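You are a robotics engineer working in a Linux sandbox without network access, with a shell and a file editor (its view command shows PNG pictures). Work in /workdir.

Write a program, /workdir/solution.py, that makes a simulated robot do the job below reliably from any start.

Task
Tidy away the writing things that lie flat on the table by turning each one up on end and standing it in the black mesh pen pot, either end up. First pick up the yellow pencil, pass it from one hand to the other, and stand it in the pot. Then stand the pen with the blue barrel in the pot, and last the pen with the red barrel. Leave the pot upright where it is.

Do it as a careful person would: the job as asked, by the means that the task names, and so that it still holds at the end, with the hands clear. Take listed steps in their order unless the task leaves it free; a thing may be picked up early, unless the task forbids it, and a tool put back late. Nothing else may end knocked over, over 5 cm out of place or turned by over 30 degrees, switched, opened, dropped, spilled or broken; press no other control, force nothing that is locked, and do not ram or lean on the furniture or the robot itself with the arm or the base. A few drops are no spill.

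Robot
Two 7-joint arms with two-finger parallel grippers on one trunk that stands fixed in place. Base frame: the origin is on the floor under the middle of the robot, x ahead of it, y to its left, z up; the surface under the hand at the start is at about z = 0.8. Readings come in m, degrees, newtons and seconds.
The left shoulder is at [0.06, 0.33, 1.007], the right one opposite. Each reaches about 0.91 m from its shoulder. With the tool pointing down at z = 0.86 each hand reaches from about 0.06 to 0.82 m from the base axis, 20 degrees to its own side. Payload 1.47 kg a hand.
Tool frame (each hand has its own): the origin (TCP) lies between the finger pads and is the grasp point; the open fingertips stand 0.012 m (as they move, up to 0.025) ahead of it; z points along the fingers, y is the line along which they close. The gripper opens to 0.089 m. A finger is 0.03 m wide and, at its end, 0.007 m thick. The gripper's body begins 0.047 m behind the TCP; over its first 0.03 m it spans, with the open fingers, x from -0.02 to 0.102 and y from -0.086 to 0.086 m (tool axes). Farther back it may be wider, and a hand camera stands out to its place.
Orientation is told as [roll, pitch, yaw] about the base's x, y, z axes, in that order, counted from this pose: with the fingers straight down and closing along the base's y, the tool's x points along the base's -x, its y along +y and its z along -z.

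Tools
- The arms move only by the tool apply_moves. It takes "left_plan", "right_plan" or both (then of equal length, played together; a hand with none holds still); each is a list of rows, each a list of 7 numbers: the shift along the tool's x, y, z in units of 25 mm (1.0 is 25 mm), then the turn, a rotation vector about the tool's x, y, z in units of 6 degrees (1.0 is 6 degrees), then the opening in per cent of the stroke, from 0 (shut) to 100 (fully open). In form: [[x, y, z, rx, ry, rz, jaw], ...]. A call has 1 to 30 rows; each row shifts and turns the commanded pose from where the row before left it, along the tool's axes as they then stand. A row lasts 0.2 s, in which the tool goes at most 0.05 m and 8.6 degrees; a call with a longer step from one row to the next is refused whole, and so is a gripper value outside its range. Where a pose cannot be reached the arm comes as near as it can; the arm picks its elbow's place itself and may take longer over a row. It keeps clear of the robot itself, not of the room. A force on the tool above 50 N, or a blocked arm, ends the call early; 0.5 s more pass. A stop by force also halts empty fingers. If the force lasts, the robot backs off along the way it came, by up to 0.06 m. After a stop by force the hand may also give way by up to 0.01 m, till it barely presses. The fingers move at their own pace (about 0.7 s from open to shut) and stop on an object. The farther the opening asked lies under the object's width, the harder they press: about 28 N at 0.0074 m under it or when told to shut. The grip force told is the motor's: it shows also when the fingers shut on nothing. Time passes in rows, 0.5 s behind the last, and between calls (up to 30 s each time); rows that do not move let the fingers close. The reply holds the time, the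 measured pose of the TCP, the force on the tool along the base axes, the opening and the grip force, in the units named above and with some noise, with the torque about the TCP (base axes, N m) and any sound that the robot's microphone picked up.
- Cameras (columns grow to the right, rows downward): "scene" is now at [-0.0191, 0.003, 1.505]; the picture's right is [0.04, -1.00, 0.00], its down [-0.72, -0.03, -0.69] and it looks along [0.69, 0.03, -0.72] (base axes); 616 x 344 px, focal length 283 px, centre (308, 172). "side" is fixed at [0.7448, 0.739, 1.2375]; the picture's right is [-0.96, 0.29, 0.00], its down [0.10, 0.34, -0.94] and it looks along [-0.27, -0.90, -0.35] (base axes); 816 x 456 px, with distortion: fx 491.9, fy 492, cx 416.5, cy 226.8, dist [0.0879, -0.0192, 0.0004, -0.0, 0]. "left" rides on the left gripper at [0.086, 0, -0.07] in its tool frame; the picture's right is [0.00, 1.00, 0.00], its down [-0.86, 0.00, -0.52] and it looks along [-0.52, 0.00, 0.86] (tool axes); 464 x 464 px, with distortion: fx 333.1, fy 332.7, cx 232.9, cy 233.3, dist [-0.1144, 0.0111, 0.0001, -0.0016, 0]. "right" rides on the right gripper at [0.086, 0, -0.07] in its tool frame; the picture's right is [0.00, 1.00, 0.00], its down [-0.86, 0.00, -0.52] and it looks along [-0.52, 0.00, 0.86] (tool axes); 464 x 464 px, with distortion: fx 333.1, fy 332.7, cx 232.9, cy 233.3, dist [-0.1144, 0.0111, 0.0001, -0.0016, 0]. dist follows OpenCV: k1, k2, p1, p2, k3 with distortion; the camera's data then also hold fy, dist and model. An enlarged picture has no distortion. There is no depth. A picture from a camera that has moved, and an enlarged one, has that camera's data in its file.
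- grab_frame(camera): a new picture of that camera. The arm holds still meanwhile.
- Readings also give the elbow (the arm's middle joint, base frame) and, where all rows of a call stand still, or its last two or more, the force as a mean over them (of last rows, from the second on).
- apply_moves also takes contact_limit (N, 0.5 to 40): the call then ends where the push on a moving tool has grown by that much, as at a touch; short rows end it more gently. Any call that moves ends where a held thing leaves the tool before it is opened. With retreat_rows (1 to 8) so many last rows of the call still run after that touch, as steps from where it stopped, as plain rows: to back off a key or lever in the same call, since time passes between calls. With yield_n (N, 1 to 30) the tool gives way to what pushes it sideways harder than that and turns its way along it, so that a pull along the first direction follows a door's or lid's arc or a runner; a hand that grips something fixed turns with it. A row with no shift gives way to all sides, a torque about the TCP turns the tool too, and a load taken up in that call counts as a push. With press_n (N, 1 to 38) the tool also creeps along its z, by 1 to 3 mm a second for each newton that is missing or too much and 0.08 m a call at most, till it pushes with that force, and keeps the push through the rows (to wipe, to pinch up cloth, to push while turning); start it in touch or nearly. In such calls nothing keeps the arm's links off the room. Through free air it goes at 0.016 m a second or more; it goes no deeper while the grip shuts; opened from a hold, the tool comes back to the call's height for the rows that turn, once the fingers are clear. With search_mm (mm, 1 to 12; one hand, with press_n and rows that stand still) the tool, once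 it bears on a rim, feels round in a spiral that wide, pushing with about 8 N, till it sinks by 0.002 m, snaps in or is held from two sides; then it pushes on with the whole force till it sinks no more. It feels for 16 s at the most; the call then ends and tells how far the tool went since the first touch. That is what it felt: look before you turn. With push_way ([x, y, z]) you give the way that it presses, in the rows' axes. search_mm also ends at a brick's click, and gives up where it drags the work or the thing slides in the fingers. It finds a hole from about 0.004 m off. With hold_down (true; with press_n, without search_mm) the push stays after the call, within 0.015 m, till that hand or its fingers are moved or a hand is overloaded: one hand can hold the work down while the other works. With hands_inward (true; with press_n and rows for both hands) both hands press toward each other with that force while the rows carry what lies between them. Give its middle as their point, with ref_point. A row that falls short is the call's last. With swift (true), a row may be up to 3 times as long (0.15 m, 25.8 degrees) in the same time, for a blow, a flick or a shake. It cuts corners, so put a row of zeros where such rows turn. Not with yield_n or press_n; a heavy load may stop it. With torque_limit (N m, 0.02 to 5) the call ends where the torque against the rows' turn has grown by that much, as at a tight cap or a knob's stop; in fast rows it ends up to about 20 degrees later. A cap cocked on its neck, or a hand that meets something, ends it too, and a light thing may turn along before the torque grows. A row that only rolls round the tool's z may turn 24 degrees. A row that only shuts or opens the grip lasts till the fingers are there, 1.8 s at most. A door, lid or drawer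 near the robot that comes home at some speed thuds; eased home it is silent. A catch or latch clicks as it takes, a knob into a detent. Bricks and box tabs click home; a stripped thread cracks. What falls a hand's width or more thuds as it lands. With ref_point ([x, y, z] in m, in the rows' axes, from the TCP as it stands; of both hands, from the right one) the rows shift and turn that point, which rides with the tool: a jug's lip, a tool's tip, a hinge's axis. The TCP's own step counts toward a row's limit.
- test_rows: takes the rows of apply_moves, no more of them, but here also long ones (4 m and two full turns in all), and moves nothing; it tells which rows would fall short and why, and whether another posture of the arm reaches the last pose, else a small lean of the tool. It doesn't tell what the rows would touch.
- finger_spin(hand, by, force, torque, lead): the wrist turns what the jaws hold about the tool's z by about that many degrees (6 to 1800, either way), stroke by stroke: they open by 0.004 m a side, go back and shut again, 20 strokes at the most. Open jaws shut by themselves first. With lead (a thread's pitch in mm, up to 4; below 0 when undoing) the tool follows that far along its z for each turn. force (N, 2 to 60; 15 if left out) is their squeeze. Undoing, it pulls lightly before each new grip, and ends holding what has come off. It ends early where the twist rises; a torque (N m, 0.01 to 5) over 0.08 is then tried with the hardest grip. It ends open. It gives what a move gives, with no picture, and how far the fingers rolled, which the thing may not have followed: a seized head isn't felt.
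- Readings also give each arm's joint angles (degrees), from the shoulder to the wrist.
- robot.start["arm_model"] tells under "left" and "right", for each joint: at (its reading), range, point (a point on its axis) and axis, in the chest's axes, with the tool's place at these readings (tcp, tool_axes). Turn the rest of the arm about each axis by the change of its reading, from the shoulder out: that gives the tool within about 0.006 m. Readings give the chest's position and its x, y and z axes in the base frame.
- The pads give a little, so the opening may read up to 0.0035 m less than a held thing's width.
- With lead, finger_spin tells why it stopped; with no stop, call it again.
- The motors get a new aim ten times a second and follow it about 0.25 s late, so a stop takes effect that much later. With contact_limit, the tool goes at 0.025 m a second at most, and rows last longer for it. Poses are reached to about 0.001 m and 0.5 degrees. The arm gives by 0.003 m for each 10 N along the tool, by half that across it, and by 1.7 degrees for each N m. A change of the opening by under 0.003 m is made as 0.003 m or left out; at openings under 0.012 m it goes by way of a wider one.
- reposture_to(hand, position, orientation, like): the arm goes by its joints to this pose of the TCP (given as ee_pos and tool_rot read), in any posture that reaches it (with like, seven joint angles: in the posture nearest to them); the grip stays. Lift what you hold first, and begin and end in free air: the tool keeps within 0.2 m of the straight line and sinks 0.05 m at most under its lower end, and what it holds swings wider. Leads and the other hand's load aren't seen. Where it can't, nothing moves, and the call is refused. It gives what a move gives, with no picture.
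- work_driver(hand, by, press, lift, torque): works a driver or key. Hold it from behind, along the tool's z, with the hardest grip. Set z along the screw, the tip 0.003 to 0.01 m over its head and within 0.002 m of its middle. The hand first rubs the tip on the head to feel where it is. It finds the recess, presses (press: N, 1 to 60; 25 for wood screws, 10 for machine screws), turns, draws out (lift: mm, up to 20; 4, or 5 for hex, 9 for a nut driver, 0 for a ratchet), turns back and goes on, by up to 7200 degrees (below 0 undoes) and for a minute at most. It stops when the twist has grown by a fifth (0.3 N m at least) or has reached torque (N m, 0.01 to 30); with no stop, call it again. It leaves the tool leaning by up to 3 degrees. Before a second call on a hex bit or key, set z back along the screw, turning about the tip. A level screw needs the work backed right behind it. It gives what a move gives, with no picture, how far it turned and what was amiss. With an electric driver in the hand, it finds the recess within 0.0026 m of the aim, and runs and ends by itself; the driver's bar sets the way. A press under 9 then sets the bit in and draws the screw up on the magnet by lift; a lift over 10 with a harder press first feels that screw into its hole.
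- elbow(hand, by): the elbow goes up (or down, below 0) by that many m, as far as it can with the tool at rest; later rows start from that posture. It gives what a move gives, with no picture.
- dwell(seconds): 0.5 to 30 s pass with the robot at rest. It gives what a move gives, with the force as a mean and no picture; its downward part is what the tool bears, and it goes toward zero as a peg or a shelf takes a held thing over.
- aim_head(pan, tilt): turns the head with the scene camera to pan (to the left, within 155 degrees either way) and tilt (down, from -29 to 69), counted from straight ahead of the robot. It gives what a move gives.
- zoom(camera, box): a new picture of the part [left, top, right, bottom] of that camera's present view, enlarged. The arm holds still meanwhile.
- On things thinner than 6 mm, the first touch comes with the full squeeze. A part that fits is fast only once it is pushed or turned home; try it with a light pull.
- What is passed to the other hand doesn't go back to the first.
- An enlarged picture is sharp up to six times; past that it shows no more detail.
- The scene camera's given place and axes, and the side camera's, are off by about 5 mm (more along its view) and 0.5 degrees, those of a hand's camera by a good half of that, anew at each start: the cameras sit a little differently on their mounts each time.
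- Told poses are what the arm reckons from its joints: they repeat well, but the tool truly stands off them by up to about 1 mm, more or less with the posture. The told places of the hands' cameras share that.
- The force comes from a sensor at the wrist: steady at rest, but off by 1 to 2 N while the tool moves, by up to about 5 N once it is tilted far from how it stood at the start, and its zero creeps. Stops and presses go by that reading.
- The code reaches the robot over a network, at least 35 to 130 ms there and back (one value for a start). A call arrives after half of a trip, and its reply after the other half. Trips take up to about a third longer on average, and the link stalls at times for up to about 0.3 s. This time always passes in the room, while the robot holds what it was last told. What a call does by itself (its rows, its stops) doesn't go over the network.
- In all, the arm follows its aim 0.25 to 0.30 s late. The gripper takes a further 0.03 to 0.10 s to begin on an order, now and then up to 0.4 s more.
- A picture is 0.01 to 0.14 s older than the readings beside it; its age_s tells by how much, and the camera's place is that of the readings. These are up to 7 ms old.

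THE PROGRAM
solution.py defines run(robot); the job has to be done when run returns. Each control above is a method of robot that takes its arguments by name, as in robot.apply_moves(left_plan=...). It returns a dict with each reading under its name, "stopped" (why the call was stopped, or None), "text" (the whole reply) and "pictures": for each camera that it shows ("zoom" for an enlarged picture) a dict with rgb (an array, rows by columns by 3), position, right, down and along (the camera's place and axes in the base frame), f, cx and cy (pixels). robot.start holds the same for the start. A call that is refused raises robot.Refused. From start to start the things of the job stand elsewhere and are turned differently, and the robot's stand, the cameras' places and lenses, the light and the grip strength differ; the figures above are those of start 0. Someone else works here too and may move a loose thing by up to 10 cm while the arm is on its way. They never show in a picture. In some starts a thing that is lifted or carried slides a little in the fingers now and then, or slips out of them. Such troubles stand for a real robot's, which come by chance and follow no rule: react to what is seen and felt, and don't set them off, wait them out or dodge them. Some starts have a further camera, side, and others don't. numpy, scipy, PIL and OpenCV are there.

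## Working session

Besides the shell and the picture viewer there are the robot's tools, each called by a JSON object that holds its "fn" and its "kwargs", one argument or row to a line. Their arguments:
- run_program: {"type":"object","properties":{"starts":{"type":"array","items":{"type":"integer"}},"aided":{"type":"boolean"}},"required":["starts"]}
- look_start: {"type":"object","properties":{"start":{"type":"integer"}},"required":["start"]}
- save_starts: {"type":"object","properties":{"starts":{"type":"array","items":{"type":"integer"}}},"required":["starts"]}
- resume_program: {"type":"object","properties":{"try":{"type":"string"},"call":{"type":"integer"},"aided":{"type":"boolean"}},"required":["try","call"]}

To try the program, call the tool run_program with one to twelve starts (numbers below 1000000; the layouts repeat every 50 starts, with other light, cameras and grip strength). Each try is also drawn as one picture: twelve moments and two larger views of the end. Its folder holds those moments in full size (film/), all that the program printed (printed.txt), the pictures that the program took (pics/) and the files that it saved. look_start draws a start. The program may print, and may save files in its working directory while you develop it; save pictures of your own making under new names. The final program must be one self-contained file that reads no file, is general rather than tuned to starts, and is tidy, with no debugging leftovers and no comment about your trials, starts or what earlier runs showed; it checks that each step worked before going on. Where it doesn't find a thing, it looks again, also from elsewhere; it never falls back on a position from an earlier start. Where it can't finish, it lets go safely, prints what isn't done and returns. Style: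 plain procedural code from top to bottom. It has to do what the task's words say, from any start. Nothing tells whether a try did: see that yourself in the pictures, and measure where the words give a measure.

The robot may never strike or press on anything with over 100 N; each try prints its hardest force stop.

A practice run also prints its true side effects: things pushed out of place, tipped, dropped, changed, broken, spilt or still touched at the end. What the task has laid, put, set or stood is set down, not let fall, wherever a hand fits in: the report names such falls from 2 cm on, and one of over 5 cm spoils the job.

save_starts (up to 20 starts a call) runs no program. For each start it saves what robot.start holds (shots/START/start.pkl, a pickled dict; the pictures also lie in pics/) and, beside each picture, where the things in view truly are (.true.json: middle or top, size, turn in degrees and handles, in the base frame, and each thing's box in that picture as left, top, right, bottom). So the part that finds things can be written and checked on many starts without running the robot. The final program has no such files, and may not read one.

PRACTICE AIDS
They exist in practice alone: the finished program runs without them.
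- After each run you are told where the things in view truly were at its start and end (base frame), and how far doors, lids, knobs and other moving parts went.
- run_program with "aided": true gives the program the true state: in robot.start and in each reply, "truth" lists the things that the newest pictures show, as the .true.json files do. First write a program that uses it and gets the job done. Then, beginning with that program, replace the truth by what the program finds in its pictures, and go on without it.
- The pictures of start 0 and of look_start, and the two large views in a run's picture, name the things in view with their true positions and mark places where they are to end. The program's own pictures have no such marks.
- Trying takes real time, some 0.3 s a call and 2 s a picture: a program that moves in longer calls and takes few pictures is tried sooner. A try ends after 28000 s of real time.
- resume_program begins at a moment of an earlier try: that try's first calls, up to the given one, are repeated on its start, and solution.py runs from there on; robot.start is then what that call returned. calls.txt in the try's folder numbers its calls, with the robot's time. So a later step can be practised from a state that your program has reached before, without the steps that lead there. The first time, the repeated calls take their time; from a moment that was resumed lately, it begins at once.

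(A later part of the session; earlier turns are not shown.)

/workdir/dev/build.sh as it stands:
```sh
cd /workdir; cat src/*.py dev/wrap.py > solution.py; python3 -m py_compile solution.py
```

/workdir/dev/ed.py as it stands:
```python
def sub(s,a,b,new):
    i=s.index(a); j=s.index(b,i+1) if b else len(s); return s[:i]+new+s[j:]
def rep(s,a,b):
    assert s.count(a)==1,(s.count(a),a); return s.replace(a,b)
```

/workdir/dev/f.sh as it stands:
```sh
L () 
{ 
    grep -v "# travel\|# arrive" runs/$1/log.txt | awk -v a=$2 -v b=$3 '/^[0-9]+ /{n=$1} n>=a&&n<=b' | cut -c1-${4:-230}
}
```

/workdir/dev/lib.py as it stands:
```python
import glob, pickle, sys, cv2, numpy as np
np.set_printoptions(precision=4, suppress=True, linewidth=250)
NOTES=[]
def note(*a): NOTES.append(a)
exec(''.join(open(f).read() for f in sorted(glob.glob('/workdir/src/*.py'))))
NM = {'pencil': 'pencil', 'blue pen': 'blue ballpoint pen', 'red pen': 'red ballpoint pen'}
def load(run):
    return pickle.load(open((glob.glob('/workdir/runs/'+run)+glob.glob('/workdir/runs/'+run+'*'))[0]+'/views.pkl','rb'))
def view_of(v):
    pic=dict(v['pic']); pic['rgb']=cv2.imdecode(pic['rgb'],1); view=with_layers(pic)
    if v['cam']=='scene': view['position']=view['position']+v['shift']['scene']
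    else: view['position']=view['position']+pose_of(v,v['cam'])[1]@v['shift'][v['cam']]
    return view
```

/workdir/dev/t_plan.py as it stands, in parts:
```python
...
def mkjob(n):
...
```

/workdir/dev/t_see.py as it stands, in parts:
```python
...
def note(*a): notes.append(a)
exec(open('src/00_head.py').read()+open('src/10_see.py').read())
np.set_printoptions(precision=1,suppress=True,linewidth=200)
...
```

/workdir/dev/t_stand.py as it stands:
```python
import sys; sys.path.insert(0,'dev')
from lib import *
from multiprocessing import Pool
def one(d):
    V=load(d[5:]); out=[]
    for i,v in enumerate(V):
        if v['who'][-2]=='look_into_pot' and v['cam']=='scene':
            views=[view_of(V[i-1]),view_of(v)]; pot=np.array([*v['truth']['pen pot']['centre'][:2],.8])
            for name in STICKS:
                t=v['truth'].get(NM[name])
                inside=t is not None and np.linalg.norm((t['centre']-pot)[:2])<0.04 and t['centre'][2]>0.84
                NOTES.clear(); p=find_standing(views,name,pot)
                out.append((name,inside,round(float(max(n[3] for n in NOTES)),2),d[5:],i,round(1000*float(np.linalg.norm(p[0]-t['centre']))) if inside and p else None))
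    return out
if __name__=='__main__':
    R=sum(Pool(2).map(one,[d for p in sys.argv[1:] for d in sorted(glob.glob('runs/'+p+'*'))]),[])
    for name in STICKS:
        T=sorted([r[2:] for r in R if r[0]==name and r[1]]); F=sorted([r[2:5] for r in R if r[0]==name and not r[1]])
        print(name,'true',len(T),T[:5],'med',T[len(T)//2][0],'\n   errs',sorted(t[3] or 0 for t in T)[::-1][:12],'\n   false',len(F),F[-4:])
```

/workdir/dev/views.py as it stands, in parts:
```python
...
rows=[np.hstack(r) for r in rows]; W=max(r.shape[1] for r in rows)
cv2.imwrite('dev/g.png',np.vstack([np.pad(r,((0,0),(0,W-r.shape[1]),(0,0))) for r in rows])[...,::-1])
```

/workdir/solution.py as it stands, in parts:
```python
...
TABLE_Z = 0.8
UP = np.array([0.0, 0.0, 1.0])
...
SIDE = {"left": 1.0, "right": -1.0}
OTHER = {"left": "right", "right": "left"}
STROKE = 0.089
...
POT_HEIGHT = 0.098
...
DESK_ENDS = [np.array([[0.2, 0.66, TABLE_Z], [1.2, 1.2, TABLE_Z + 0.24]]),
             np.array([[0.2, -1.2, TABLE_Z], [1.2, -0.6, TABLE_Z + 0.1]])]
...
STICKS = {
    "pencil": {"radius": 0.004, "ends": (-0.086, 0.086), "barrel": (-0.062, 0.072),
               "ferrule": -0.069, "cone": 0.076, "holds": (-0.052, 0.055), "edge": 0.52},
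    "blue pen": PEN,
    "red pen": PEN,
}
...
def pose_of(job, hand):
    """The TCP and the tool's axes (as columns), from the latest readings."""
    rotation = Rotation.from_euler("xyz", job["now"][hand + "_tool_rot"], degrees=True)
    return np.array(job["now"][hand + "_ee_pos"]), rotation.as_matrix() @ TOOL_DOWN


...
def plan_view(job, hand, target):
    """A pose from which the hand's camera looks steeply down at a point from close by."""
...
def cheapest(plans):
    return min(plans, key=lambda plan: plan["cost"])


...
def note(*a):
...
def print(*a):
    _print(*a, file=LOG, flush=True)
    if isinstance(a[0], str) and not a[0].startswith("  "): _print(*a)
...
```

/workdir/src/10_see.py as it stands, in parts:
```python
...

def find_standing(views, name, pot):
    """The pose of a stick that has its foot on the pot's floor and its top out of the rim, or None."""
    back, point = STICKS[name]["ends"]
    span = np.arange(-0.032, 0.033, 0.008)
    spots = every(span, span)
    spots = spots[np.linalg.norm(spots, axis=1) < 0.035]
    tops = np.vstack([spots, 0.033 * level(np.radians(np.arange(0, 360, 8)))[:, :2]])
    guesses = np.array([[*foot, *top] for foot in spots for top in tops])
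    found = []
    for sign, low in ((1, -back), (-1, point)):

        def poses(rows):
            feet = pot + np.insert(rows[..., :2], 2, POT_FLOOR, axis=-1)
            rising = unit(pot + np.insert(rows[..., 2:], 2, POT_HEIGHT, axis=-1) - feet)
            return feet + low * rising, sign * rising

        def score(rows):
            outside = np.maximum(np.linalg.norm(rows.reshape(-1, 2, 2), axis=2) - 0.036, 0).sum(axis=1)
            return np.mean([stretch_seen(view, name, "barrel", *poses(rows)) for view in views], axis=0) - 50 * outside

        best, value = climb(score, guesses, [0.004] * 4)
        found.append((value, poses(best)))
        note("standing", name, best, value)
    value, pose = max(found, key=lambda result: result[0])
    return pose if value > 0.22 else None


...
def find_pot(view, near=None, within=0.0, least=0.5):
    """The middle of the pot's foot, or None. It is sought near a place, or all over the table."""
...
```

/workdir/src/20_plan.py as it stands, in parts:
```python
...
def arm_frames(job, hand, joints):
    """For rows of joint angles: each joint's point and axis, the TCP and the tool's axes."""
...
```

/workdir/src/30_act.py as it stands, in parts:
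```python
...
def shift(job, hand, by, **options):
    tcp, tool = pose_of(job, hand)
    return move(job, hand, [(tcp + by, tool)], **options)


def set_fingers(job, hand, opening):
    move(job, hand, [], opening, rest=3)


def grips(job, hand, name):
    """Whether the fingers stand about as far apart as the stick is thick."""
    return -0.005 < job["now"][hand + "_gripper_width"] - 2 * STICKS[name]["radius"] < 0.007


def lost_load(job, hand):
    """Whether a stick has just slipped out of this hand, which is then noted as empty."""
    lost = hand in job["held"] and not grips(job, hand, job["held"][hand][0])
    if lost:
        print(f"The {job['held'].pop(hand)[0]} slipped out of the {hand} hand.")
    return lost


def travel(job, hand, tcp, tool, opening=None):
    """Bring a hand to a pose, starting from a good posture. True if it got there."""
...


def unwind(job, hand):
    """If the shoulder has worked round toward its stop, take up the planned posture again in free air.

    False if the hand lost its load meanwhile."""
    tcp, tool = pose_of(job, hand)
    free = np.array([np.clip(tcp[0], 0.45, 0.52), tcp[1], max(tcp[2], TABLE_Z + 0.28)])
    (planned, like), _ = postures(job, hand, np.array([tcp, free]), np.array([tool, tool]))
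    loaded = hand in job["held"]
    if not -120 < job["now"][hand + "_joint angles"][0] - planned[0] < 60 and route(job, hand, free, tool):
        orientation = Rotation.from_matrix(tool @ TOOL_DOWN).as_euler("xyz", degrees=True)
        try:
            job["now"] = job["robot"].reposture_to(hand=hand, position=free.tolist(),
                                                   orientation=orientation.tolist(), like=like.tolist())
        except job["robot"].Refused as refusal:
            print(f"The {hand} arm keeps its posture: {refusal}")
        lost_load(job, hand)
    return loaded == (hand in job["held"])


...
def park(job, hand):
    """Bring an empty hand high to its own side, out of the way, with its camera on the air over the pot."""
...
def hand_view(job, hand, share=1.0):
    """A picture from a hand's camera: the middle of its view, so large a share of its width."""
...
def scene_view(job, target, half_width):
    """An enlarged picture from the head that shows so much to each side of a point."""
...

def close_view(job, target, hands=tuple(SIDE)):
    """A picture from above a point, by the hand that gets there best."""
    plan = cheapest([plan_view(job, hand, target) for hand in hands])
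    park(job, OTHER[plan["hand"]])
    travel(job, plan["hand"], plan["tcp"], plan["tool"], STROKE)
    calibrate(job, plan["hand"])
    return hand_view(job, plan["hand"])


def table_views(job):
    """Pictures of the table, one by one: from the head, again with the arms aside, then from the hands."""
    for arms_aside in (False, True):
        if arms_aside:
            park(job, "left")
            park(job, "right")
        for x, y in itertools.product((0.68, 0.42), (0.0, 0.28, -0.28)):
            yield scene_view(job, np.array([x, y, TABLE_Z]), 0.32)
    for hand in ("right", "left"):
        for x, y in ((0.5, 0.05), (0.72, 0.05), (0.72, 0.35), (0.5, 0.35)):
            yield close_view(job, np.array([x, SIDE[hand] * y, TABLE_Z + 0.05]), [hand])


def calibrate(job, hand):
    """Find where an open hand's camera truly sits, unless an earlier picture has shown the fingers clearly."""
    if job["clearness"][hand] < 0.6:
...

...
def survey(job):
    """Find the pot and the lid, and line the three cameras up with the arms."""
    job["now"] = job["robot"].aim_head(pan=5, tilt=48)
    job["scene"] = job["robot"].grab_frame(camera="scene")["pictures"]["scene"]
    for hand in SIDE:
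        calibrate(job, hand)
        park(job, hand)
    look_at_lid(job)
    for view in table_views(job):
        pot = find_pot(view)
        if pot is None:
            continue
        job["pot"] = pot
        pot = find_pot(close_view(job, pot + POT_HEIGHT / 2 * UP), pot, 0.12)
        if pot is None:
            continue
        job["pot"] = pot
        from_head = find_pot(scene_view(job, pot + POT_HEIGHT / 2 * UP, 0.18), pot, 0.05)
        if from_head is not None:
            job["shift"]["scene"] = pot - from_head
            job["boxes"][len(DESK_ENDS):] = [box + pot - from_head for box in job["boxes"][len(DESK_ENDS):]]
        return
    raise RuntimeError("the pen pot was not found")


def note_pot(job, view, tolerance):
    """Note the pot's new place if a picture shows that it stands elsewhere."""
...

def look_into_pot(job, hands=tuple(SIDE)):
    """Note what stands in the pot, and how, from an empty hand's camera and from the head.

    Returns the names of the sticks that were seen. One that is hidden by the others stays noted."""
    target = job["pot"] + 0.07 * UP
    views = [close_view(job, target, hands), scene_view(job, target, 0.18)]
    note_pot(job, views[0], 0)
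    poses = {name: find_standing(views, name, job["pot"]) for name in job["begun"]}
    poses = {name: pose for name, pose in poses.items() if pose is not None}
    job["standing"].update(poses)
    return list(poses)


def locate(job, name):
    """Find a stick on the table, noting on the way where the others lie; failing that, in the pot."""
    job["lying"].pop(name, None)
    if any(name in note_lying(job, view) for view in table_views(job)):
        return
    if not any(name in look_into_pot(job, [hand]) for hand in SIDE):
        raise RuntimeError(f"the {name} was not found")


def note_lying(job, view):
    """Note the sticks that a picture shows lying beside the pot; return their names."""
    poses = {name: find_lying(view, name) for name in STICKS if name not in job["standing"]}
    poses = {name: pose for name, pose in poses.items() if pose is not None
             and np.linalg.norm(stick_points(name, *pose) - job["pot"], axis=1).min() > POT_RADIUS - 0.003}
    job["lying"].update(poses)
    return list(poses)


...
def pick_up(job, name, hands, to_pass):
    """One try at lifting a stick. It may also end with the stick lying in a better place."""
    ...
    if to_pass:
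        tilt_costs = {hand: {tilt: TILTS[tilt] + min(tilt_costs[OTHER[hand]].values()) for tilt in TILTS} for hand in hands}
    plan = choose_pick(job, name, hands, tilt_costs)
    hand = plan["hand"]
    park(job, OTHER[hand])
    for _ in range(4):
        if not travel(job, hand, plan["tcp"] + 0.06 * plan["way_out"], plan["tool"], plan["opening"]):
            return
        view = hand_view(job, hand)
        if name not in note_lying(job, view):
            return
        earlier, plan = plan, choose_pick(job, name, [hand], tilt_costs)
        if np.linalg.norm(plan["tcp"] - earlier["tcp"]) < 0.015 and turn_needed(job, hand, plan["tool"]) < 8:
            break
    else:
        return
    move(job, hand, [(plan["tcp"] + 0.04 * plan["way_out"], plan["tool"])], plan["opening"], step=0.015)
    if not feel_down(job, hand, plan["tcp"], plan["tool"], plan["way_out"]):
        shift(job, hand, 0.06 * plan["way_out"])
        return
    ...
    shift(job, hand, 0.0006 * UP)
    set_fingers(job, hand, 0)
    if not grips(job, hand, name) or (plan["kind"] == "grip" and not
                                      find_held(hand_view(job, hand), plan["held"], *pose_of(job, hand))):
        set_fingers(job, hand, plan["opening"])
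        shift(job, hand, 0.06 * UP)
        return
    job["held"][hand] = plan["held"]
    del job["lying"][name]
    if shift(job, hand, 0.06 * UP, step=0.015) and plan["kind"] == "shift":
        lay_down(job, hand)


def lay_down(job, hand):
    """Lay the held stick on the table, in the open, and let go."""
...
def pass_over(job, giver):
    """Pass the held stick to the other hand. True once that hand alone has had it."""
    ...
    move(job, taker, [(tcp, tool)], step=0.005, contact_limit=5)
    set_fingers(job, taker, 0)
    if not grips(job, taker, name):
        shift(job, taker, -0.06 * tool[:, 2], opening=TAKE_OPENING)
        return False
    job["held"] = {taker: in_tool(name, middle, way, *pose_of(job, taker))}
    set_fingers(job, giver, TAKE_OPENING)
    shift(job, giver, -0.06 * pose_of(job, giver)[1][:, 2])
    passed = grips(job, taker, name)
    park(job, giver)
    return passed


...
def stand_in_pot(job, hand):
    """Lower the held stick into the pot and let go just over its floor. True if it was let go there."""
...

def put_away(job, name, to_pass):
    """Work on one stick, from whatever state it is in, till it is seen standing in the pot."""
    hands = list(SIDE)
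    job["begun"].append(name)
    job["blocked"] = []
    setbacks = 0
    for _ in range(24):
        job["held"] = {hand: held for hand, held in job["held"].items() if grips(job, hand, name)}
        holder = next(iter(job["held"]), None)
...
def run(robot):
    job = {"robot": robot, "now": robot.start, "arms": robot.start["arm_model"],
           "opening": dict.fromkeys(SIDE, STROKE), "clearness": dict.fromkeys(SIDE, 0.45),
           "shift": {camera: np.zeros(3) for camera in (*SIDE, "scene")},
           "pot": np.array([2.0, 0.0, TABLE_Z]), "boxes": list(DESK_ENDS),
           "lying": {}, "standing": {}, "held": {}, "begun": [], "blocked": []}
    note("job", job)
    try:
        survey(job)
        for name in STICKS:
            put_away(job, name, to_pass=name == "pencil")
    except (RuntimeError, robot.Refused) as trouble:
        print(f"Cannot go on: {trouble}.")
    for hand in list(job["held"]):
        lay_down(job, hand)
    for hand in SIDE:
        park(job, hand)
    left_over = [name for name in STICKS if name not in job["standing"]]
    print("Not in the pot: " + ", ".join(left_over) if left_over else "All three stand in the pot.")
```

```bash
cd /workdir && python3 - <<'EOF'
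import sys; sys.path.insert(0,'dev')
from ed import *
s=open('src/10_see.py').read()
s=rep(s,"def find_standing(views, name, pot):","def find_standing(views, name, pot, least):")
s=rep(s,"return pose if value > 0.22 else None","return pose if value > least else None")
open('src/10_see.py','w').write(s)
s=open('src/30_act.py').read()
s=sub(s,'def look_into_pot','def note_lying','''def look_into_pot(job, hands=tuple(SIDE)):
    """Note what stands in the pot, and how: seen from above by one hand, from afar by the other and the head."""
    target = job["pot"] + 0.07 * UP
    hand = bring_camera(job, target, hands)
    views = [hand_view(job, hand), hand_view(job, OTHER[hand], 0.55), scene_view(job, target, 0.18)]
    note_pot(job, views[0], 0)
    for view in views[1:]:
        pot = find_pot(view, job["pot"], 0.015)
        if pot is not None:
            view["position"] = view["position"] + job["pot"] - pot
    poses = {name: find_standing(views, name, job["pot"], 0.12 if name in job["standing"] else 0.33)
             for name in job["lifted"]}
    job["standing"] = {name: pose for name, pose in poses.items() if pose is not None}
    job["lying"] = {name: pose for name, pose in job["lying"].items() if name not in job["standing"]}


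def locate(job, name):
    """Find a stick on the table, noting on the way where the others lie; failing that, in the pot."""
    job["lying"].pop(name, None)
    if any(name in note_lying(job, view) for view in table_views(job)):
        return
    for hand in SIDE:
        look_into_pot(job, [hand])
        if name in job["standing"]:
            return
    raise RuntimeError(f"the {name} was not found")


''')
s=sub(s,'def close_view','def table_views','''def bring_camera(job, target, hands=tuple(SIDE)):
    """Bring the camera of the hand that gets there best over a point. Returns that hand."""
    plan = cheapest([plan_view(job, hand, target) for hand in hands])
    park(job, OTHER[plan["hand"]])
    travel(job, plan["hand"], plan["tcp"], plan["tool"], STROKE)
    calibrate(job, plan["hand"])
    return plan["hand"]


''')
s=rep(s,'yield close_view(job, np.array([x, SIDE[hand] * y, TABLE_Z + 0.05]), [hand])','yield hand_view(job, bring_camera(job, np.array([x, SIDE[hand] * y, TABLE_Z + 0.05]), [hand]))')
s=rep(s,'find_pot(close_view(job, pot + POT_HEIGHT / 2 * UP), pot, 0.12)','find_pot(hand_view(job, bring_camera(job, pot + POT_HEIGHT / 2 * UP)), pot, 0.12)')
s=rep(s,'''        view = hand_view(job, hand)
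        if name not in note_lying(job, view):
            return
''','''        if name not in note_lying(job, hand_view(job, hand)):
            if name in job["lifted"]:
                look_into_pot(job, [hand])
            return
''')
s=rep(s,'''    del job["lying"][name]
''','''    job["lifted"].add(name)
    del job["lying"][name]
''')
s=sub(s,'def put_away',None,'''def put_away(job, name):
    """Work on one stick, from whatever state it is in, till it is seen standing in the pot."""
    setbacks = 0
    for _ in range(30):
        hands = [job["passed"][name]] if name in job["passed"] else list(SIDE)
        to_pass = name == "pencil" and name not in job["passed"]
        holder = next(iter(job["held"]), None)
        if holder is None or lost_load(job, holder):
            setbacks = 0
            locate(job, name)
            if name in job["lying"]:
                pick_up(job, name, hands, to_pass)
        elif setbacks == 2:
            lay_down(job, holder)
            if not job["held"]:
                look_into_pot(job)
        elif to_pass:
            setbacks = 0 if pass_over(job, holder) else setbacks + 1
        else:
            stand_in_pot(job, holder)
            setbacks += 1
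            if not job["held"]:
                look_into_pot(job)
        if name in job["standing"]:
            return
    raise RuntimeError(f"the {name} would not go into the pot")


def let_go(job, hand):
    """Lay down what the hand holds; if it cannot get to a good place for that, lower it where it is."""
    lay_down(job, hand)
    if job["held"].pop(hand, None):
        shift(job, hand, (TABLE_Z - pose_of(job, hand)[0][2]) * UP, step=0.003, contact_limit=3)
        set_fingers(job, hand, 0.03)
        shift(job, hand, 0.06 * UP)


def run(robot):
    job = {"robot": robot, "now": robot.start, "arms": robot.start["arm_model"],
           "opening": dict.fromkeys(SIDE, STROKE), "clearness": dict.fromkeys(SIDE, 0.45),
           "shift": {camera: np.zeros(3) for camera in (*SIDE, "scene")},
           "pot": np.array([2.0, 0.0, TABLE_Z]), "boxes": list(DESK_ENDS),
           "lying": {}, "standing": {}, "held": {}, "lifted": set(), "passed": {}, "blocked": []}
    note("job", job)
    try:
        survey(job)
        for name in 2 * list(STICKS):
            if name not in job["standing"]:
                job["blocked"] = []
                put_away(job, name)
    except (RuntimeError, robot.Refused) as trouble:
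        print(f"Cannot go on: {trouble}.")
    for hand in list(job["held"]):
        let_go(job, hand)
    for hand in SIDE:
        park(job, hand)
    left_over = [name for name in STICKS if name not in job["standing"]]
    print("Not in the pot: " + ", ".join(left_over) if left_over else "All three stand in the pot.")
    if "pencil" not in job["passed"]:
        print("The pencil was not passed from one hand to the other.")
''')
s=rep(s,'''    passed = grips(job, taker, name)
    park(job, giver)
    return passed
''','''    if not lost_load(job, taker):
        job["passed"][name] = taker
    park(job, giver)
    return name in job["passed"]
''')
open('src/30_act.py','w').write(s)
s=open('dev/t_stand.py').read()
s=rep(s,"views=[view_of(V[i-1]),view_of(v)]","views=[view_of(V[i-2]),view_of(V[i-1]),view_of(v)]")
s=rep(s,"find_standing(views,name,pot)","find_standing(views,name,pot,0.12)")
s=rep(s,"            for name in STICKS:\n                t=","""            for view in views[1:]:
                q=find_pot(view,pot,0.015)
                if q is not None: view['position']=view['position']+pot-q
            for name in STICKS:\n                t=""")
open('dev/t_stand.py','w').write(s)
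EOF
bash dev/build.sh
# for this one run only: a stricter threshold, so that the posture reset gets exercised
sed -i 's/if not -120 < job\["now"\]\[hand + "_joint angles"\]\[0\] - planned\[0\] < 60/if not -25 < job["now"][hand + "_joint angles"][0] - planned[0] < 20/' solution.py; grep -c "if not -25" solution.py
```

```text
1
```

{"fn": "run_program", "kwargs": {
  "starts": [19,23,24,25],
  "aided": true
}}

```text
start 19: the program ran to its end; ended at 337 s after 160 calls; force stops 0; side effects: none; picture: runs/014_start19/film.png
truly, at the start (base frame, m): pencil middle [0.679, 0.241, 0.804], turned 125.0 degrees; pen pot middle [0.76, 0.063, 0.849], turned -122.0 degrees; blue ballpoint pen middle [0.728, -0.073, 0.805], turned 130.0 degrees; red ballpoint pen middle [0.529, 0.041, 0.805], turned 137.0 degrees; red pen button middle [0.581, -0.005, 0.805], slid to -0.0 (shut 0.0, open 0.005)
truly, at the end (base frame, m): pencil middle [0.776, 0.09, 0.889], turned -111.0 degrees; pen pot middle [0.76, 0.063, 0.849], turned -122.0 degrees; blue ballpoint pen middle [0.76, 0.087, 0.875], turned 87.0 degrees; red ballpoint pen middle [0.756, 0.058, 0.858], turned -22.0 degrees; visit form middle [0.495, -0.392, 0.8], its own corners [[0.359, -0.279, 0.8], [0.352, -0.495, 0.801], [0.631, -0.505, 0.8], [0.638, -0.289, 0.8]], 100% lying open; charging dock middle [0.745, -0.6, 0.823], turned -90.0 degrees; lab request pad middle [0.563, 0.665, 0.805], turned -84.0 degrees; teal clipboard clip middle [0.81, 0.147, 0.941], turned to -0.0 degrees (shut 0.0, open 50.0); lined note sheet middle [0.49, -0.652, 0.8], its own corners [[0.345, -0.552, 0.801], [0.356, -0.767, 0.8], [0.635, -0.753, 0.8], [0.624, -0.537, 0.8]], 100% lying open
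truly, parts that move: red pen button slides from 0 (shut) to 5 (open) mm: -0 at the start, -0 to -0 on the way, -0 at the end; teal clipboard latch turns from 0 (shut) to 30 (open) degrees: -0 at the start, -0 to -0 on the way, -0 at the end; teal clipboard clip turns from 0 (shut) to 50 (open) degrees: -0 at the start, -0 to -0 on the way, -0 at the end; teal clipboard lid turns from 0 (shut) to 110 (open) degrees: 91.1 at the start, 91.1 to 91.1 on the way, 91.1 at the end; blue pen button slides from 0 (shut) to 5 (open) mm: -0 at the start, -0 to -0 on the way, -0 at the end; black pen button slides from 0 (shut) to 5 (open) mm: -0 at the start, -0 to -0 on the way, -0 at the end; teal clipboard pen flap turns from 0 (shut) to 91 (open) degrees: -0 at the start, -0 to -0 on the way, -0 at the end; right top drawer slides from 0 (shut) to 420 (open) mm: 0 at the start, 0 to 0 on the way, 0 at the end
The pencil slipped out of the left hand.
The pencil slipped out of the right hand.
All three stand in the pot.

start 23: the program ran to its end; ended at 359 s after 172 calls; force stops 0; side effects: none; picture: runs/014_start23/film.png
truly, at the start (base frame, m): pencil middle [0.672, 0.297, 0.804], turned 118.0 degrees; pen pot middle [0.703, -0.092, 0.849], turned 20.0 degrees; blue ballpoint pen middle [0.649, -0.227, 0.805], turned -69.0 degrees; red ballpoint pen middle [0.49, -0.176, 0.805], turned -91.0 degrees; red pen button middle [0.49, -0.106, 0.805], slid to -0.0 (shut 0.0, open 0.005)
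truly, at the end (base frame, m): pencil middle [0.721, -0.09, 0.875], turned 157.0 degrees; pen pot middle [0.703, -0.092, 0.849], turned 20.0 degrees; blue ballpoint pen middle [0.717, -0.117, 0.878], turned -51.0 degrees; red ballpoint pen middle [0.7, -0.088, 0.859], turned -127.0 degrees; visit form middle [0.495, -0.492, 0.8], its own corners [[0.359, -0.379, 0.8], [0.352, -0.595, 0.801], [0.631, -0.605, 0.8], [0.638, -0.389, 0.8]], 100% lying open; lab request pad middle [0.585, 0.565, 0.805], turned -84.0 degrees; teal clipboard latch middle [0.826, -0.098, 1.063], turned to -0.0 degrees (shut 0.0, open 30.0); rubber stamp middle [0.79, 0.635, 0.839], turned -82.0 degrees
truly, parts that move: red pen button slides from 0 (shut) to 5 (open) mm: -0 at the start, -0 to -0 on the way, -0 at the end; blue pen button slides from 0 (shut) to 5 (open) mm: -0 at the start, -0 to -0 on the way, -0 at the end; teal clipboard latch turns from 0 (shut) to 30 (open) degrees: -0 at the start, -0 to -0 on the way, -0 at the end; teal clipboard lid turns from 0 (shut) to 110 (open) degrees: 91.1 at the start, 91.1 to 91.1 on the way, 91.1 at the end; teal clipboard clip turns from 0 (shut) to 50 (open) degrees: -0 at the start, -0 to -0 on the way, -0 at the end; teal clipboard pen flap turns from 0 (shut) to 91 (open) degrees: -0 at the start, -0 to -0 on the way, -0 at the end; black pen button slides from 0 (shut) to 5 (open) mm: -0 at the start, -0 to -0 on the way, -0 at the end; left top drawer slides from 0 (shut) to 420 (open) mm: 0 at the start, 0 to 0 on the way, 0 at the end
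The pencil slipped out of the right hand.
The pencil slipped out of the right hand.
The pencil slipped out of the right hand.
The pencil slipped out of the right hand.
All three stand in the pot.

start 24: the program ran to its end; ended at 375 s after 233 calls; force stops 0; side effects: none; picture: runs/014_start24/film.png
truly, at the start (base frame, m): pencil middle [0.616, 0.337, 0.804], turned -105.0 degrees; pen pot middle [0.488, 0.03, 0.849], turned -6.0 degrees; blue ballpoint pen middle [0.557, -0.146, 0.805], turned -8.0 degrees; red ballpoint pen middle [0.346, -0.131, 0.805], turned 56.0 degrees; red pen button middle [0.308, -0.189, 0.805], slid to -0.0 (shut 0.0, open 0.005); blue pen button middle [0.488, -0.137, 0.805], slid to -0.0 (shut 0.0, open 0.005); teal clipboard latch middle [0.776, -0.048, 1.063], turned to -0.0 degrees (shut 0.0, open 30.0)
truly, at the end (base frame, m): pencil middle [0.475, 0.021, 0.876], turned -152.0 degrees; pen pot middle [0.488, 0.03, 0.849], turned -6.0 degrees; blue ballpoint pen middle [0.498, 0.004, 0.869], turned 104.0 degrees; red ballpoint pen middle [0.346, -0.131, 0.805], turned 56.0 degrees; visit form middle [0.445, -0.442, 0.8], its own corners [[0.309, -0.329, 0.8], [0.302, -0.545, 0.801], [0.581, -0.555, 0.8], [0.588, -0.339, 0.8]], 100% lying open; lab request pad middle [0.457, 0.615, 0.805], turned -84.0 degrees; rubber stamp middle [0.662, 0.685, 0.839], turned -82.0 degrees; charging dock middle [0.695, -0.65, 0.823], turned -90.0 degrees
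truly, parts that move: red pen button slides from 0 (shut) to 5 (open) mm: -0 at the start, -0 to -0 on the way, -0 at the end; blue pen button slides from 0 (shut) to 5 (open) mm: -0 at the start, -0 to -0 on the way, -0 at the end; teal clipboard latch turns from 0 (shut) to 30 (open) degrees: -0 at the start, -0 to -0 on the way, -0 at the end; teal clipboard clip turns from 0 (shut) to 50 (open) degrees: -0 at the start, -0 to -0 on the way, -0 at the end; teal clipboard lid turns from 0 (shut) to 110 (open) degrees: 91.1 at the start, 91.1 to 91.1 on the way, 91.1 at the end; left top drawer slides from 0 (shut) to 420 (open) mm: 0 at the start, 0 to 0 on the way, 0 at the end; ink pad lid turns from 0 (shut) to 115 (open) degrees: -0 at the start, -0 to -0 on the way, -0 at the end; teal clipboard pen flap turns from 0 (shut) to 91 (open) degrees: -0 at the start, -0 to -0 on the way, -0 at the end
The pencil slipped out of the right hand.
Cannot go on: the red pen would not go into the pot.
Not in the pot: red pen

start 25: the program ran to its end; ended at 350 s after 169 calls; force stops 0; side effects: none; picture: runs/014_start25/film.png
truly, at the start (base frame, m): pencil middle [0.604, 0.09, 0.804], turned -85.0 degrees; pen pot middle [0.723, 0.045, 0.849], turned -169.0 degrees; blue ballpoint pen middle [0.723, -0.11, 0.805], turned 77.0 degrees; red ballpoint pen middle [0.53, -0.1, 0.805], turned 53.0 degrees; red pen button middle [0.489, -0.156, 0.805], slid to -0.0 (shut 0.0, open 0.005)
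truly, at the end (base frame, m): pencil middle [0.754, 0.051, 0.889], turned 21.0 degrees; pen pot middle [0.723, 0.045, 0.849], turned -169.0 degrees; blue ballpoint pen middle [0.738, 0.032, 0.865], turned 136.0 degrees; red ballpoint pen middle [0.705, 0.029, 0.868], turned 49.0 degrees; visit form middle [0.495, -0.442, 0.8], its own corners [[0.359, -0.329, 0.8], [0.352, -0.545, 0.801], [0.631, -0.555, 0.8], [0.638, -0.339, 0.8]], 100% lying open; lab request pad middle [0.518, 0.615, 0.805], turned -84.0 degrees; rubber stamp middle [0.723, 0.685, 0.839], turned -82.0 degrees; charging dock middle [0.745, -0.65, 0.823], turned -90.0 degrees
truly, parts that move: red pen button slides from 0 (shut) to 5 (open) mm: -0 at the start, -0 to -0 on the way, -0 at the end; teal clipboard clip turns from 0 (shut) to 50 (open) degrees: -0 at the start, -0 to -0 on the way, -0 at the end; teal clipboard latch turns from 0 (shut) to 30 (open) degrees: -0 at the start, -0 to -0 on the way, -0 at the end; blue pen button slides from 0 (shut) to 5 (open) mm: -0 at the start, -0 to -0 on the way, -0 at the end; teal clipboard lid turns from 0 (shut) to 110 (open) degrees: 91.1 at the start, 91.1 to 91.1 on the way, 91.1 at the end; black pen button slides from 0 (shut) to 5 (open) mm: -0 at the start, -0 to -0 on the way, -0 at the end; teal clipboard pen flap turns from 0 (shut) to 91 (open) degrees: -0 at the start, -0 to -0 on the way, -0 at the end
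All three stand in the pot.
```

```bash
cd /workdir && python3 dev/brief.py 014; grep -h REPOS runs/014*/log.txt | cut -c1-130 | head -20; OMP_NUM_THREADS=1 python3 dev/t_stand.py 014
```

```text
014_start19 REPO REPO REPO P:gripL1 P:gripL0 pass1 STOP36:pass_over:the held thing |slipP left hand. P:gripL0 P:gripL0 pass1 st3 STOP61:bring_over_pot:the held thing |slipP right hand. P:gripR1 P:gripR0 st3 st2 rel7 REPO B:gripL6 B:gripL5 st6 st6 rel19 R:gripR1 REPO R:gripR0 st6 HOLDERR5 st5 HOLDERR6 st5 rel6 |OK
014_start23 REPO REPO REPO P:gripL1 P:gripL0 pass1 SLID(-8.5,-0) HOLDERR8 st1 STOP48:bring_over_pot:the held thing |slipP right hand. P:gripR1 P:gripR0 |slipP right hand. P:gripR1 REPO P:gripR0 st1 STOP85:bring_over_pot:the held thing |slipP right hand. REPO P:gripR2 P:gripR2 st2 st1 STOP109:stand_in_pot:the held thing |slipP right hand. B:gripR1 B:gripR0 st5 st4 rel16 R:gripR1 R:gripR0 HOLDERR4 st6 SLID(-4,3) st5 rel11 |OK
014_start24 REPO REPO P:gripL1 P:gripL0 pass1 REPO st1 |slipP right hand. B:gripR3 B:gripR2 st5 st4 rel8 R:gripL1 MISS(0.1571,12.02,34.42) R:gripL0 MISS(0.1559,12.11,34.44) R:gripL0 MISS(0.1559,12.03,34.43) R:gripL0 MISS(0.1559,12.13,34.44) R:gripL0 MISS(0.1559,12.13,34.44) R:gripL0 MISS(0.1559,12.04,34.43) R:gripL0 MISS(0.1559,12.12,34.44) R:gripL0 MISS(0.1559,12.13,34.44) R:gripL0 MISS(0.1559,12.04,34.43) R:gripL0 MISS(0.1559,12.03,34.43) R:gripL0 MISS(0.1559,12.03,34.43) R:gripL0 MISS(0.1559,12.22,34.45) R:gripL0 MISS(0.1559,12.04,34.43) R:gripL0 MISS(0.1559,12.13,34.44) R:gripL0 MISS(0.1559,12.11,34.44) R:gripL0 MISS(0.1559,12.04,34.43) R:gripL0 MISS(0.1559,12.04,34.43) R:gripL0 MISS(0.1559,12.12,34
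014_start25 REPO REPO P:gripL1 P:gripL0 pass1 REPO st2 st1 rel6 B:gripR1 B:gripR0 st4 st4 rel6 R:gripL1 R:gripL0 st6 SLID(9.5,-2) HOLDERR10 st6 HOLDERR10 st5 STOP112:stand_in_pot:TOUCH HOLDERR10 st8 SLID(-8,1) HOLDERR4 st7 HOLDERR5 st7 HOLDERR7 st7 STOP126:stand_in_pot:TOUCH LAY R:gripL1 R:gripL0 st6 SLID(5,-2) HOLDERR8 st7 HOLDERR8 st7 rel9 |OK
  # REPOSTURE left [  66.   -7.  -39.   86.   -5.  100. -153.] [  39.   -6.  -14.   86.   -2.  100. -156.] 4.8 None
  # REPOSTURE right [ 11.  -2. -46.  95.  42.  92.  82.] [-16.  -1. -19.  95.  42.  92.  82.] 41.2 None
  # REPOSTURE left [ 10.  -2. -44.  95.  42.  92.  82.] [ 10.  -1. -44.  95.  42.  92.  82.] 46.6 None
  # REPOSTURE right [ 24.  12.  34. 102. -65.  58. -95.] [  72.   10.  -19.  103.  -55.   51. -100.] 188.9 None
  # REPOSTURE right [  7.   5. -46.  88.  45. 102.  74.] [-11.   4. -26.  88.  44. 101.  75.] 275.5 None
  # REPOSTURE right [  65.  -15.  -39.   97.  -10.   94. -154.] [  32.  -11.  -12.   97.   -2.   94. -160.] 21.5 None
  # REPOSTURE left [ 12.  -2. -47.  95.  41.  92.  83.] [ -6.  -2. -29.  95.  42.  92.  82.] 40.7 None
  # REPOSTURE right [  4.  -2. -39.  96.  42.  92.  83.] [  4.  -1. -40.  95.  42.  92.  82.] 45.9 None
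  # REPOSTURE right [  9.   5. -45.  88.  41. 100.  74.] [-11.   4. -23.  88.  39.  99.  75.] 160.5 None
  # REPOSTURE right [ 38.  13.  15.  91. -42.  74.  20.] [ 67.  13. -18.  92. -34.  70.  16.] 187.3 None
  # REPOSTURE right [ 17.  -2. -51.  96.  41.  91.  83.] [  3.  -2. -38.  95.  42.  92.  82.] 37.4 None
  # REPOSTURE left [ 17.  -2. -51.  96.  41.  92.  82.] [-16.  -2. -19.  96.  42.  92.  82.] 43.2 None
  # REPOSTURE left [ -58.   15.   42.   88.   20.   99. -120.] [ -14.   12.  -10.   87.   30.  104. -127.] 83.3 None
  # REPOSTURE right [ 13.  -2. -48.  95.  42.  92.  82.] [-14.  -1. -21.  95.  42.  93.  82.] 37.7 None
  # REPOSTURE left [ 15.  -3. -49.  96.  41.  91.  83.] [-12.  -1. -24.  95.  42.  93.  82.] 43.1 None
  # REPOSTURE left [-24.  -7.  30. 112.  40.  71. -91.] [ 22.  -6. -13. 113.  35.  68. -87.] 80.4 None
pencil true 12 [(0.5, '014_start19', 41, 1), (0.56, '014_start25', 60, 2), (0.59, '014_start25', 48, 2), (0.61, '014_start24', 16, 2), (0.63, '014_start19', 53, 1)] med 0.66 
   errs [2, 2, 2, 2, 2, 2, 1, 1, 1, 1, 1, 1] 
   false 3 [(0.0, '014_start19', 19), (0.0, '014_start23', 15), (0.0, '014_start23', 31)]
blue pen true 8 [(0.54, '014_start19', 41, 3), (0.57, '014_start23', 51, 3), (0.58, '014_start23', 61, 3), (0.6, '014_start24', 26, 2), (0.64, '014_start25', 28, 1)] med 0.64 
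   errs [4, 3, 3, 3, 3, 3, 2, 1] 
   false 7 [(0.0, '014_start23', 41), (0.01, '014_start19', 19), (0.03, '014_start25', 18), (0.05, '014_start24', 16)]
red pen true 3 [(0.53, '014_start19', 53, 4), (0.73, '014_start25', 60, 2), (0.83, '014_start23', 61, 2)] med 0.73 
   errs [4, 2, 2] 
   false 12 [(0.07, '014_start25', 28), (0.08, '014_start19', 41), (0.08, '014_start24', 16), (0.09, '014_start24', 26)]
```

```bash
cd /workdir && . dev/f.sh; L 014_start25 100 127 400 | sed -E 's/ w 0.*inhand/ inhand/' | cut -c1-150 | grep -v "# pot"; grep -m3 -B2 "arrive 0.15" runs/014_start24/log.txt | cut -c1-330 | head -4
```

```text
100 223.4 l 3 pick_up>set_fingers [0.4982, -0.1438, 0.8306] w 0.0124 F [0.4, -0.1, 0.1] q [61, 55, -5, 60, -29, 80, 121]   
101 zoom left view 31 put_away>pick_up
  # held red pen full 1 ends [-0.0005 -0.001] swing 0 slide -0.001 skew -0.005 misfit 0.0002 cost 0.0004 
102 225.2 l 5 pick_up>shift [0.4977, -0.1443, 0.8903] inhand [30 0 52]  
103 zoom left view 32 stand_in_pot>bring_over_pot
  # held red pen full 1 ends [0 -0.0005] swing 0 slide -0.0005 skew -0.01 misfit 0.0002 cost 0.0003 
  # hold left tilt 35.0 mid [28.4 -0.5 49.3] elev -0.0 TRUE mid [29.7 0.2 51.7] tilt 0 z [0.86, 0.87]
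  # stand 5.788 (45 240 4 5 0.0094) 
104 232.8 l 30 bring_over_pot>travel>route [0.518, 0.0223, 1.0283] inhand [30 1 51]  
105 235.7 l 11 bring_over_pot>travel>route [0.7119, 0.0399, 1.0366] inhand [30 0 52]  
106 zoom left view 33 stand_in_pot>bring_over_pot
107 zoom right view 34 stand_in_pot>bring_over_pot
  # held red pen full 1 ends [0.0005 -0.0005] swing 9.5 slide -0.002 skew 0.04 misfit 0.0009 cost -0.0177 
  # hold left tilt 25.5 mid [30.6 1.8 41.5] elev -83.1 TRUE mid [30.3 1.1 51.2] tilt 93 z [0.919, 1.049]
  # stand 5.868 (45 270 4 10 0.0119) 
108 238.5 l 5 bring_over_pot>travel>route [0.7079, 0.0382, 1.036] inhand [30 0 51]  
109 zoom left view 35 stand_in_pot>bring_over_pot
110 zoom right view 36 stand_in_pot>bring_over_pot
  # held red pen full 0.8213 ends [0.002 0.0005] swing 0 slide 0.0005 skew 0.05 misfit 0.0006 cost -0.0168 
  # hold left tilt 25.5 mid [31 2.3 41.7] elev -84.0 TRUE mid [30.5 0.5 51.2] tilt 102 z [0.923, 1.052]
  # stand 5.443 (45 270 4 10 0.0119) 
111 240.5 l 2 stand_in_pot [0.7088, 0.0372, 1.0369] inhand [30 0 51]  
112 242.7 l 20 stand_in_pot [0.7088, 0.0381, 1.0089] inhand [30 1 52] stopped in row 8 (left hand): TOUCH 
113 zoom left view 37 put_away>stand_in_pot
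114 244.3 l 4 stand_in_pot [0.7087, 0.0368, 1.037] inhand [30 0 52]  
115 zoom left view 38 stand_in_pot>bring_over_pot
  # held red pen full 0.8261 ends [0.0015 -0.0005] swing 0 slide -0.0005 skew 0.055 misfit 0.0008 cost 0.0009 
  # hold left tilt 25.5 mid [30.6 2.5 41.5] elev -83.6 TRUE mid [30.3 0.5 51.7] tilt 102 z [0.924, 1.053]
  # stand 7.697 (30 240 4 5 0.0083) 
116 249.1 l 16 bring_over_pot>travel>route [0.7194, 0.0459, 1.0298] inhand [30 1 52]  
117 zoom left view 39 stand_in_pot>bring_over_pot
118 zoom right view 40 stand_in_pot>bring_over_pot
  # held red pen full 0.8735 ends [0.002 0] swing -8 slide 0.001 skew 0.06 misfit 0.0007 cost -0.031 
  # hold left tilt 33.5 mid [28.2 2.8 47.6] elev -77.6 TRUE mid [30.5 0.7 51.9] tilt 103 z [0.918, 1.047]
  # stand 7.041 (15 240 4 5 0.0083) 
119 253.9 l 15 bring_over_pot>travel>route [0.7167, 0.0502, 1.0352] inhand [30 1 52]  
120 zoom left view 41 stand_in_pot>bring_over_pot
121 zoom right view 42 stand_in_pot>bring_over_pot
  # held red pen full 1 ends [0.0015 0.0005] swing 1 slide 0 skew 0.005 misfit 0.0008 cost -0.0423 
  # hold left tilt 32.5 mid [28.8 0.2 47] elev -86.9 TRUE mid [29.7 1.1 52] tilt 94 z [0.918, 1.048]
  # stand 7.071 (30 240 4 5 0.0093) 
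122 256.9 l 6 bring_over_pot>travel>route [0.7165, 0.0497, 1.0352] inhand [30 1 52]  
123 zoom left view 43 stand_in_pot>bring_over_pot
124 zoom right view 44 stand_in_pot>bring_over_pot
  # held red pen full 1 ends [0.0015 0] swing 3 slide -0.0005 skew 0.05 misfit 0.0008 cost -0.0287 
  # hold left tilt 29.5 mid [29.6 2.3 44.6] elev -85.2 TRUE mid [29.9 0.5 51.7] tilt 96 z [0.919, 1.049]
  # stand 6.9 (30 240 4 5 0.0084) 
125 259.0 l 3 stand_in_pot [0.7195, 0.0456, 1.0328] inhand [30 1 52]  
126 260.9 l 20 stand_in_pot [0.7194, 0.0458, 1.0121] inhand [30 1 52] stopped in row 6 (left hand): TOUCH 
127 zoom left view 45 put_away>stand_in_pot
86 191.1 l 30 pick_up>travel>route [0.3279, -0.1248, 1.0338] w 0.0296 F [-0.1, 0.2, 0.2] q [66, 42, 11, 50, -32, 121, 128]   
87 191.9 l 1 pick_up>travel>route [0.3277, -0.1247, 1.0336] w 0.0296 F [0.0, -0.1, 0.3] q [66, 42, 11, 50, -32, 121, 128]   
  # arrive 0.1571 12.02 34.42 
--
```

```bash
cd /workdir && cat > dev/layer.py <<'EOF'
import sys; sys.path.insert(0,'dev')
from lib import *
ims=[]
for a in sys.argv[2:]:
    run,*ids=a.split(':'); V=load(run)
    for i in map(int,ids):
        w=view_of(V[i]); l=np.repeat((np.clip(w[sys.argv[1]]/1.5,0,1)*255).astype('u1')[...,None],3,2)
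        im=np.vstack([w['rgb'],l]); k=600/im.shape[0]; ims.append(cv2.resize(im,None,fx=k,fy=k,interpolation=cv2.INTER_AREA))
cv2.imwrite('dev/g.png',np.hstack(ims)[...,::-1])
EOF
python3 dev/layer.py "red pen" 014_start25:33:34:42:44; . dev/f.sh; L 014_start24 84 92 250 | grep -v lying | cut -c1-160; grep -h "# travel" runs/014_start24/log.txt | tail -3 | head -1; sed -n '88,89p' runs/014_start24/calls.txt | cut -c1-400
```

```text
84 183.0 r 30 park>travel>route [0.5309, -0.313, 1.1362] w 0.0889 F [-0.1, -0.1, -0.3] q [0, 10, -17, 81, 33, 106, 22]   
85 185.6 r 10 park>travel>route [0.5471, -0.4402, 1.167] w 0.0889 F [0.1, -0.1, -0.2] q [-17, 29, -24, 53, 48, 126, 61]   
86 191.1 l 30 pick_up>travel>route [0.3279, -0.1248, 1.0338] w 0.0296 F [-0.1, 0.2, 0.2] q [66, 42, 11, 50, -32, 121, 128]   
87 191.9 l 1 pick_up>travel>route [0.3277, -0.1247, 1.0336] w 0.0296 F [0.0, -0.1, 0.3] q [66, 42, 11, 50, -32, 121, 128]   
88 zoom scene view 31 <genexpr>>table_views
89 zoom scene view 32 <genexpr>>table_views
90 zoom scene view 33 <genexpr>>table_views
91 zoom scene view 34 <genexpr>>table_views
  # pick red pen left grip 0.4409 (1 45 0 0 0.018) 
92 198.0 l 8 pick_up>travel>route [0.3277, -0.1248, 1.0323] w 0.0296 F [0.0, -0.1, 0.3] q [66, 42, 11, 50, -32, 121, 128]   
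  # travel left [0.3062 -0.1806 0.8883] [91.06 52.09 -23.74 62.23 -16.23 97.07 128.8] (0.3708 (0.8 1 0.0534 0)) 
88 192.0 s zoom
89 192.3 s zoom
```

View /workdir/dev/g.png

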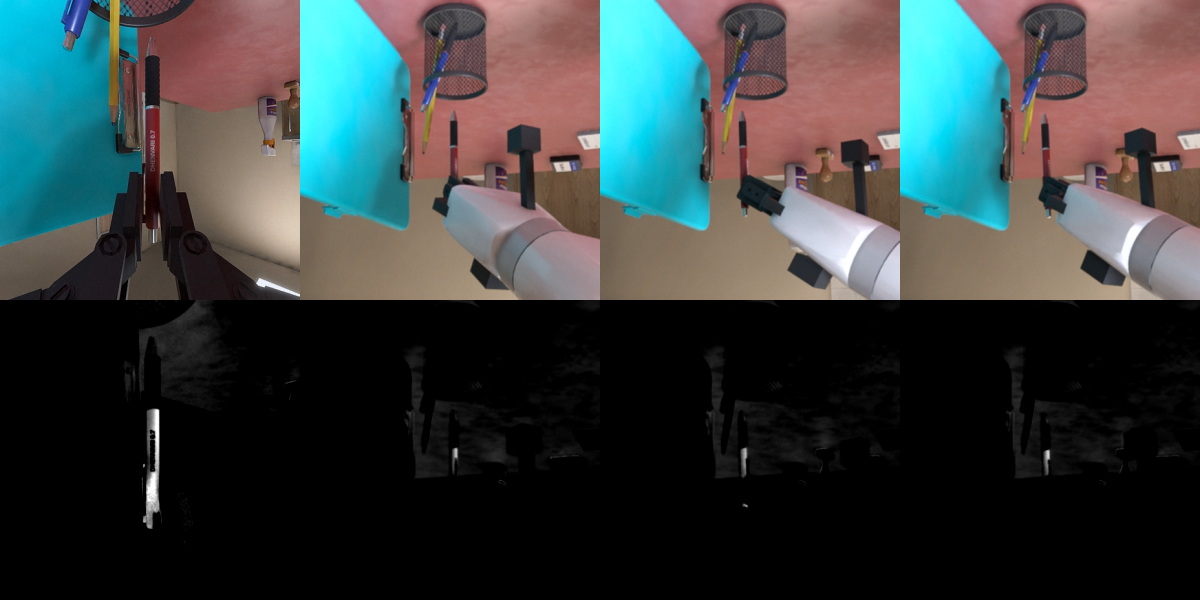

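```bash
cd /workdir && python3 - <<'EOF'
import sys,re; sys.path.insert(0,'dev')
from t_plan import *
job=mkjob(0); Q=[]
for f in glob.glob('runs/01*/log.txt'):
    for l in open(f):
        if m:=re.match(r'\d+ \S+ [lr] .* q (\[.*?\])',l): Q.append(eval(m[1]))
Q=np.unique(np.array(Q,float),axis=0); P=arm_frames(job,'left',Q)[0]; E=P[:,3]
for i in np.argsort(E[:,1])[:14]: print(Q[i],E[i].round(3),np.hypot(*E[i,:2]).round(3),P[i,5].round(2))
print(np.sort(np.hypot(*P[:,5,:2].T))[:5])
print(arm_frames(job,'left',np.array([[91.06,52.09,-23.74,62.23,-16.23,97.07,128.8]]))[0][0,3])
EOF
grep -B3 -A2 "swing -8.5" runs/014_start23/log.txt | cut -c1-150
```

```text
[108.  71. -83. 129.  49.  50.  56.] [0.023 0.049 1.096] 0.054 [0.36 0.08 1.01]
[108.  71. -83. 130.  50.  48.  56.] [0.023 0.049 1.096] 0.054 [0.36 0.09 1.01]
[108.  71. -83. 130.  50.  49.  56.] [0.023 0.049 1.096] 0.054 [0.36 0.09 1.01]
[102.  65. -53.  69.  10.  90. 120.] [0.043 0.049 1.102] 0.065 [ 0.22 -0.25  1.03]
[102.  64. -54.  68.  10.  92. 120.] [0.044 0.05  1.107] 0.067 [ 0.22 -0.25  1.04]
[102.  64. -54.  69.  10.  90. 120.] [0.044 0.05  1.107] 0.067 [ 0.22 -0.24  1.04]
[108.  70. -85. 129.  48.  50.  56.] [0.024 0.051 1.103] 0.056 [0.36 0.08 1.02]
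[ 97.  67. -76. 118.  52.  37.  38.] [0.077 0.051 1.109] 0.093 [0.41 0.06 1.  ]
[ 96.  67. -76. 118.  52.  37.  38.] [0.082 0.052 1.109] 0.097 [0.41 0.07 1.  ]
[ 96.  67. -76. 118.  52.  36.  38.] [0.082 0.052 1.109] 0.097 [0.41 0.07 1.  ]
[110.  70. -88. 129.  46.  52.  56.] [0.015 0.053 1.105] 0.055 [0.36 0.08 1.04]
[ 97.  66. -78. 118.  52.  38.  37.] [0.078 0.054 1.116] 0.095 [0.41 0.07 1.01]
[101.  62. -54.  68.   8.  94. 119.] [0.05  0.054 1.117] 0.073 [ 0.23 -0.24  1.06]
[112.  70. -92. 128.  44.  55.  56.] [0.006 0.056 1.109] 0.056 [0.35 0.07 1.07]
[0.2369 0.2377 0.2381 0.2394 0.2424]
[0.0762 0.069  1.1489]
46 108.4 l 30 park>travel>route [0.5844, 0.4415, 1.1694] w 0.0889 F [-0.7, 0.5, 0.0] q [-15, 21, -23, 67, 50, 109, 75]   
  # arrive 0.0009 0.1583 19.3 
47 zoom right view 12 stand_in_pot>bring_over_pot
  # held pencil full 1 ends [0 -0.0175] swing -8.5 slide -0.0005 skew 0 misfit 0.0002 cost 0.0037 
  # hold right tilt 53.7 mid [23.6 0 57.5] elev -6.1 TRUE mid [32.1 0.1 53.2] tilt 1 z [0.874, 0.884]
  # stand 1.336 (-15 0 0 5 0.0982) 
```

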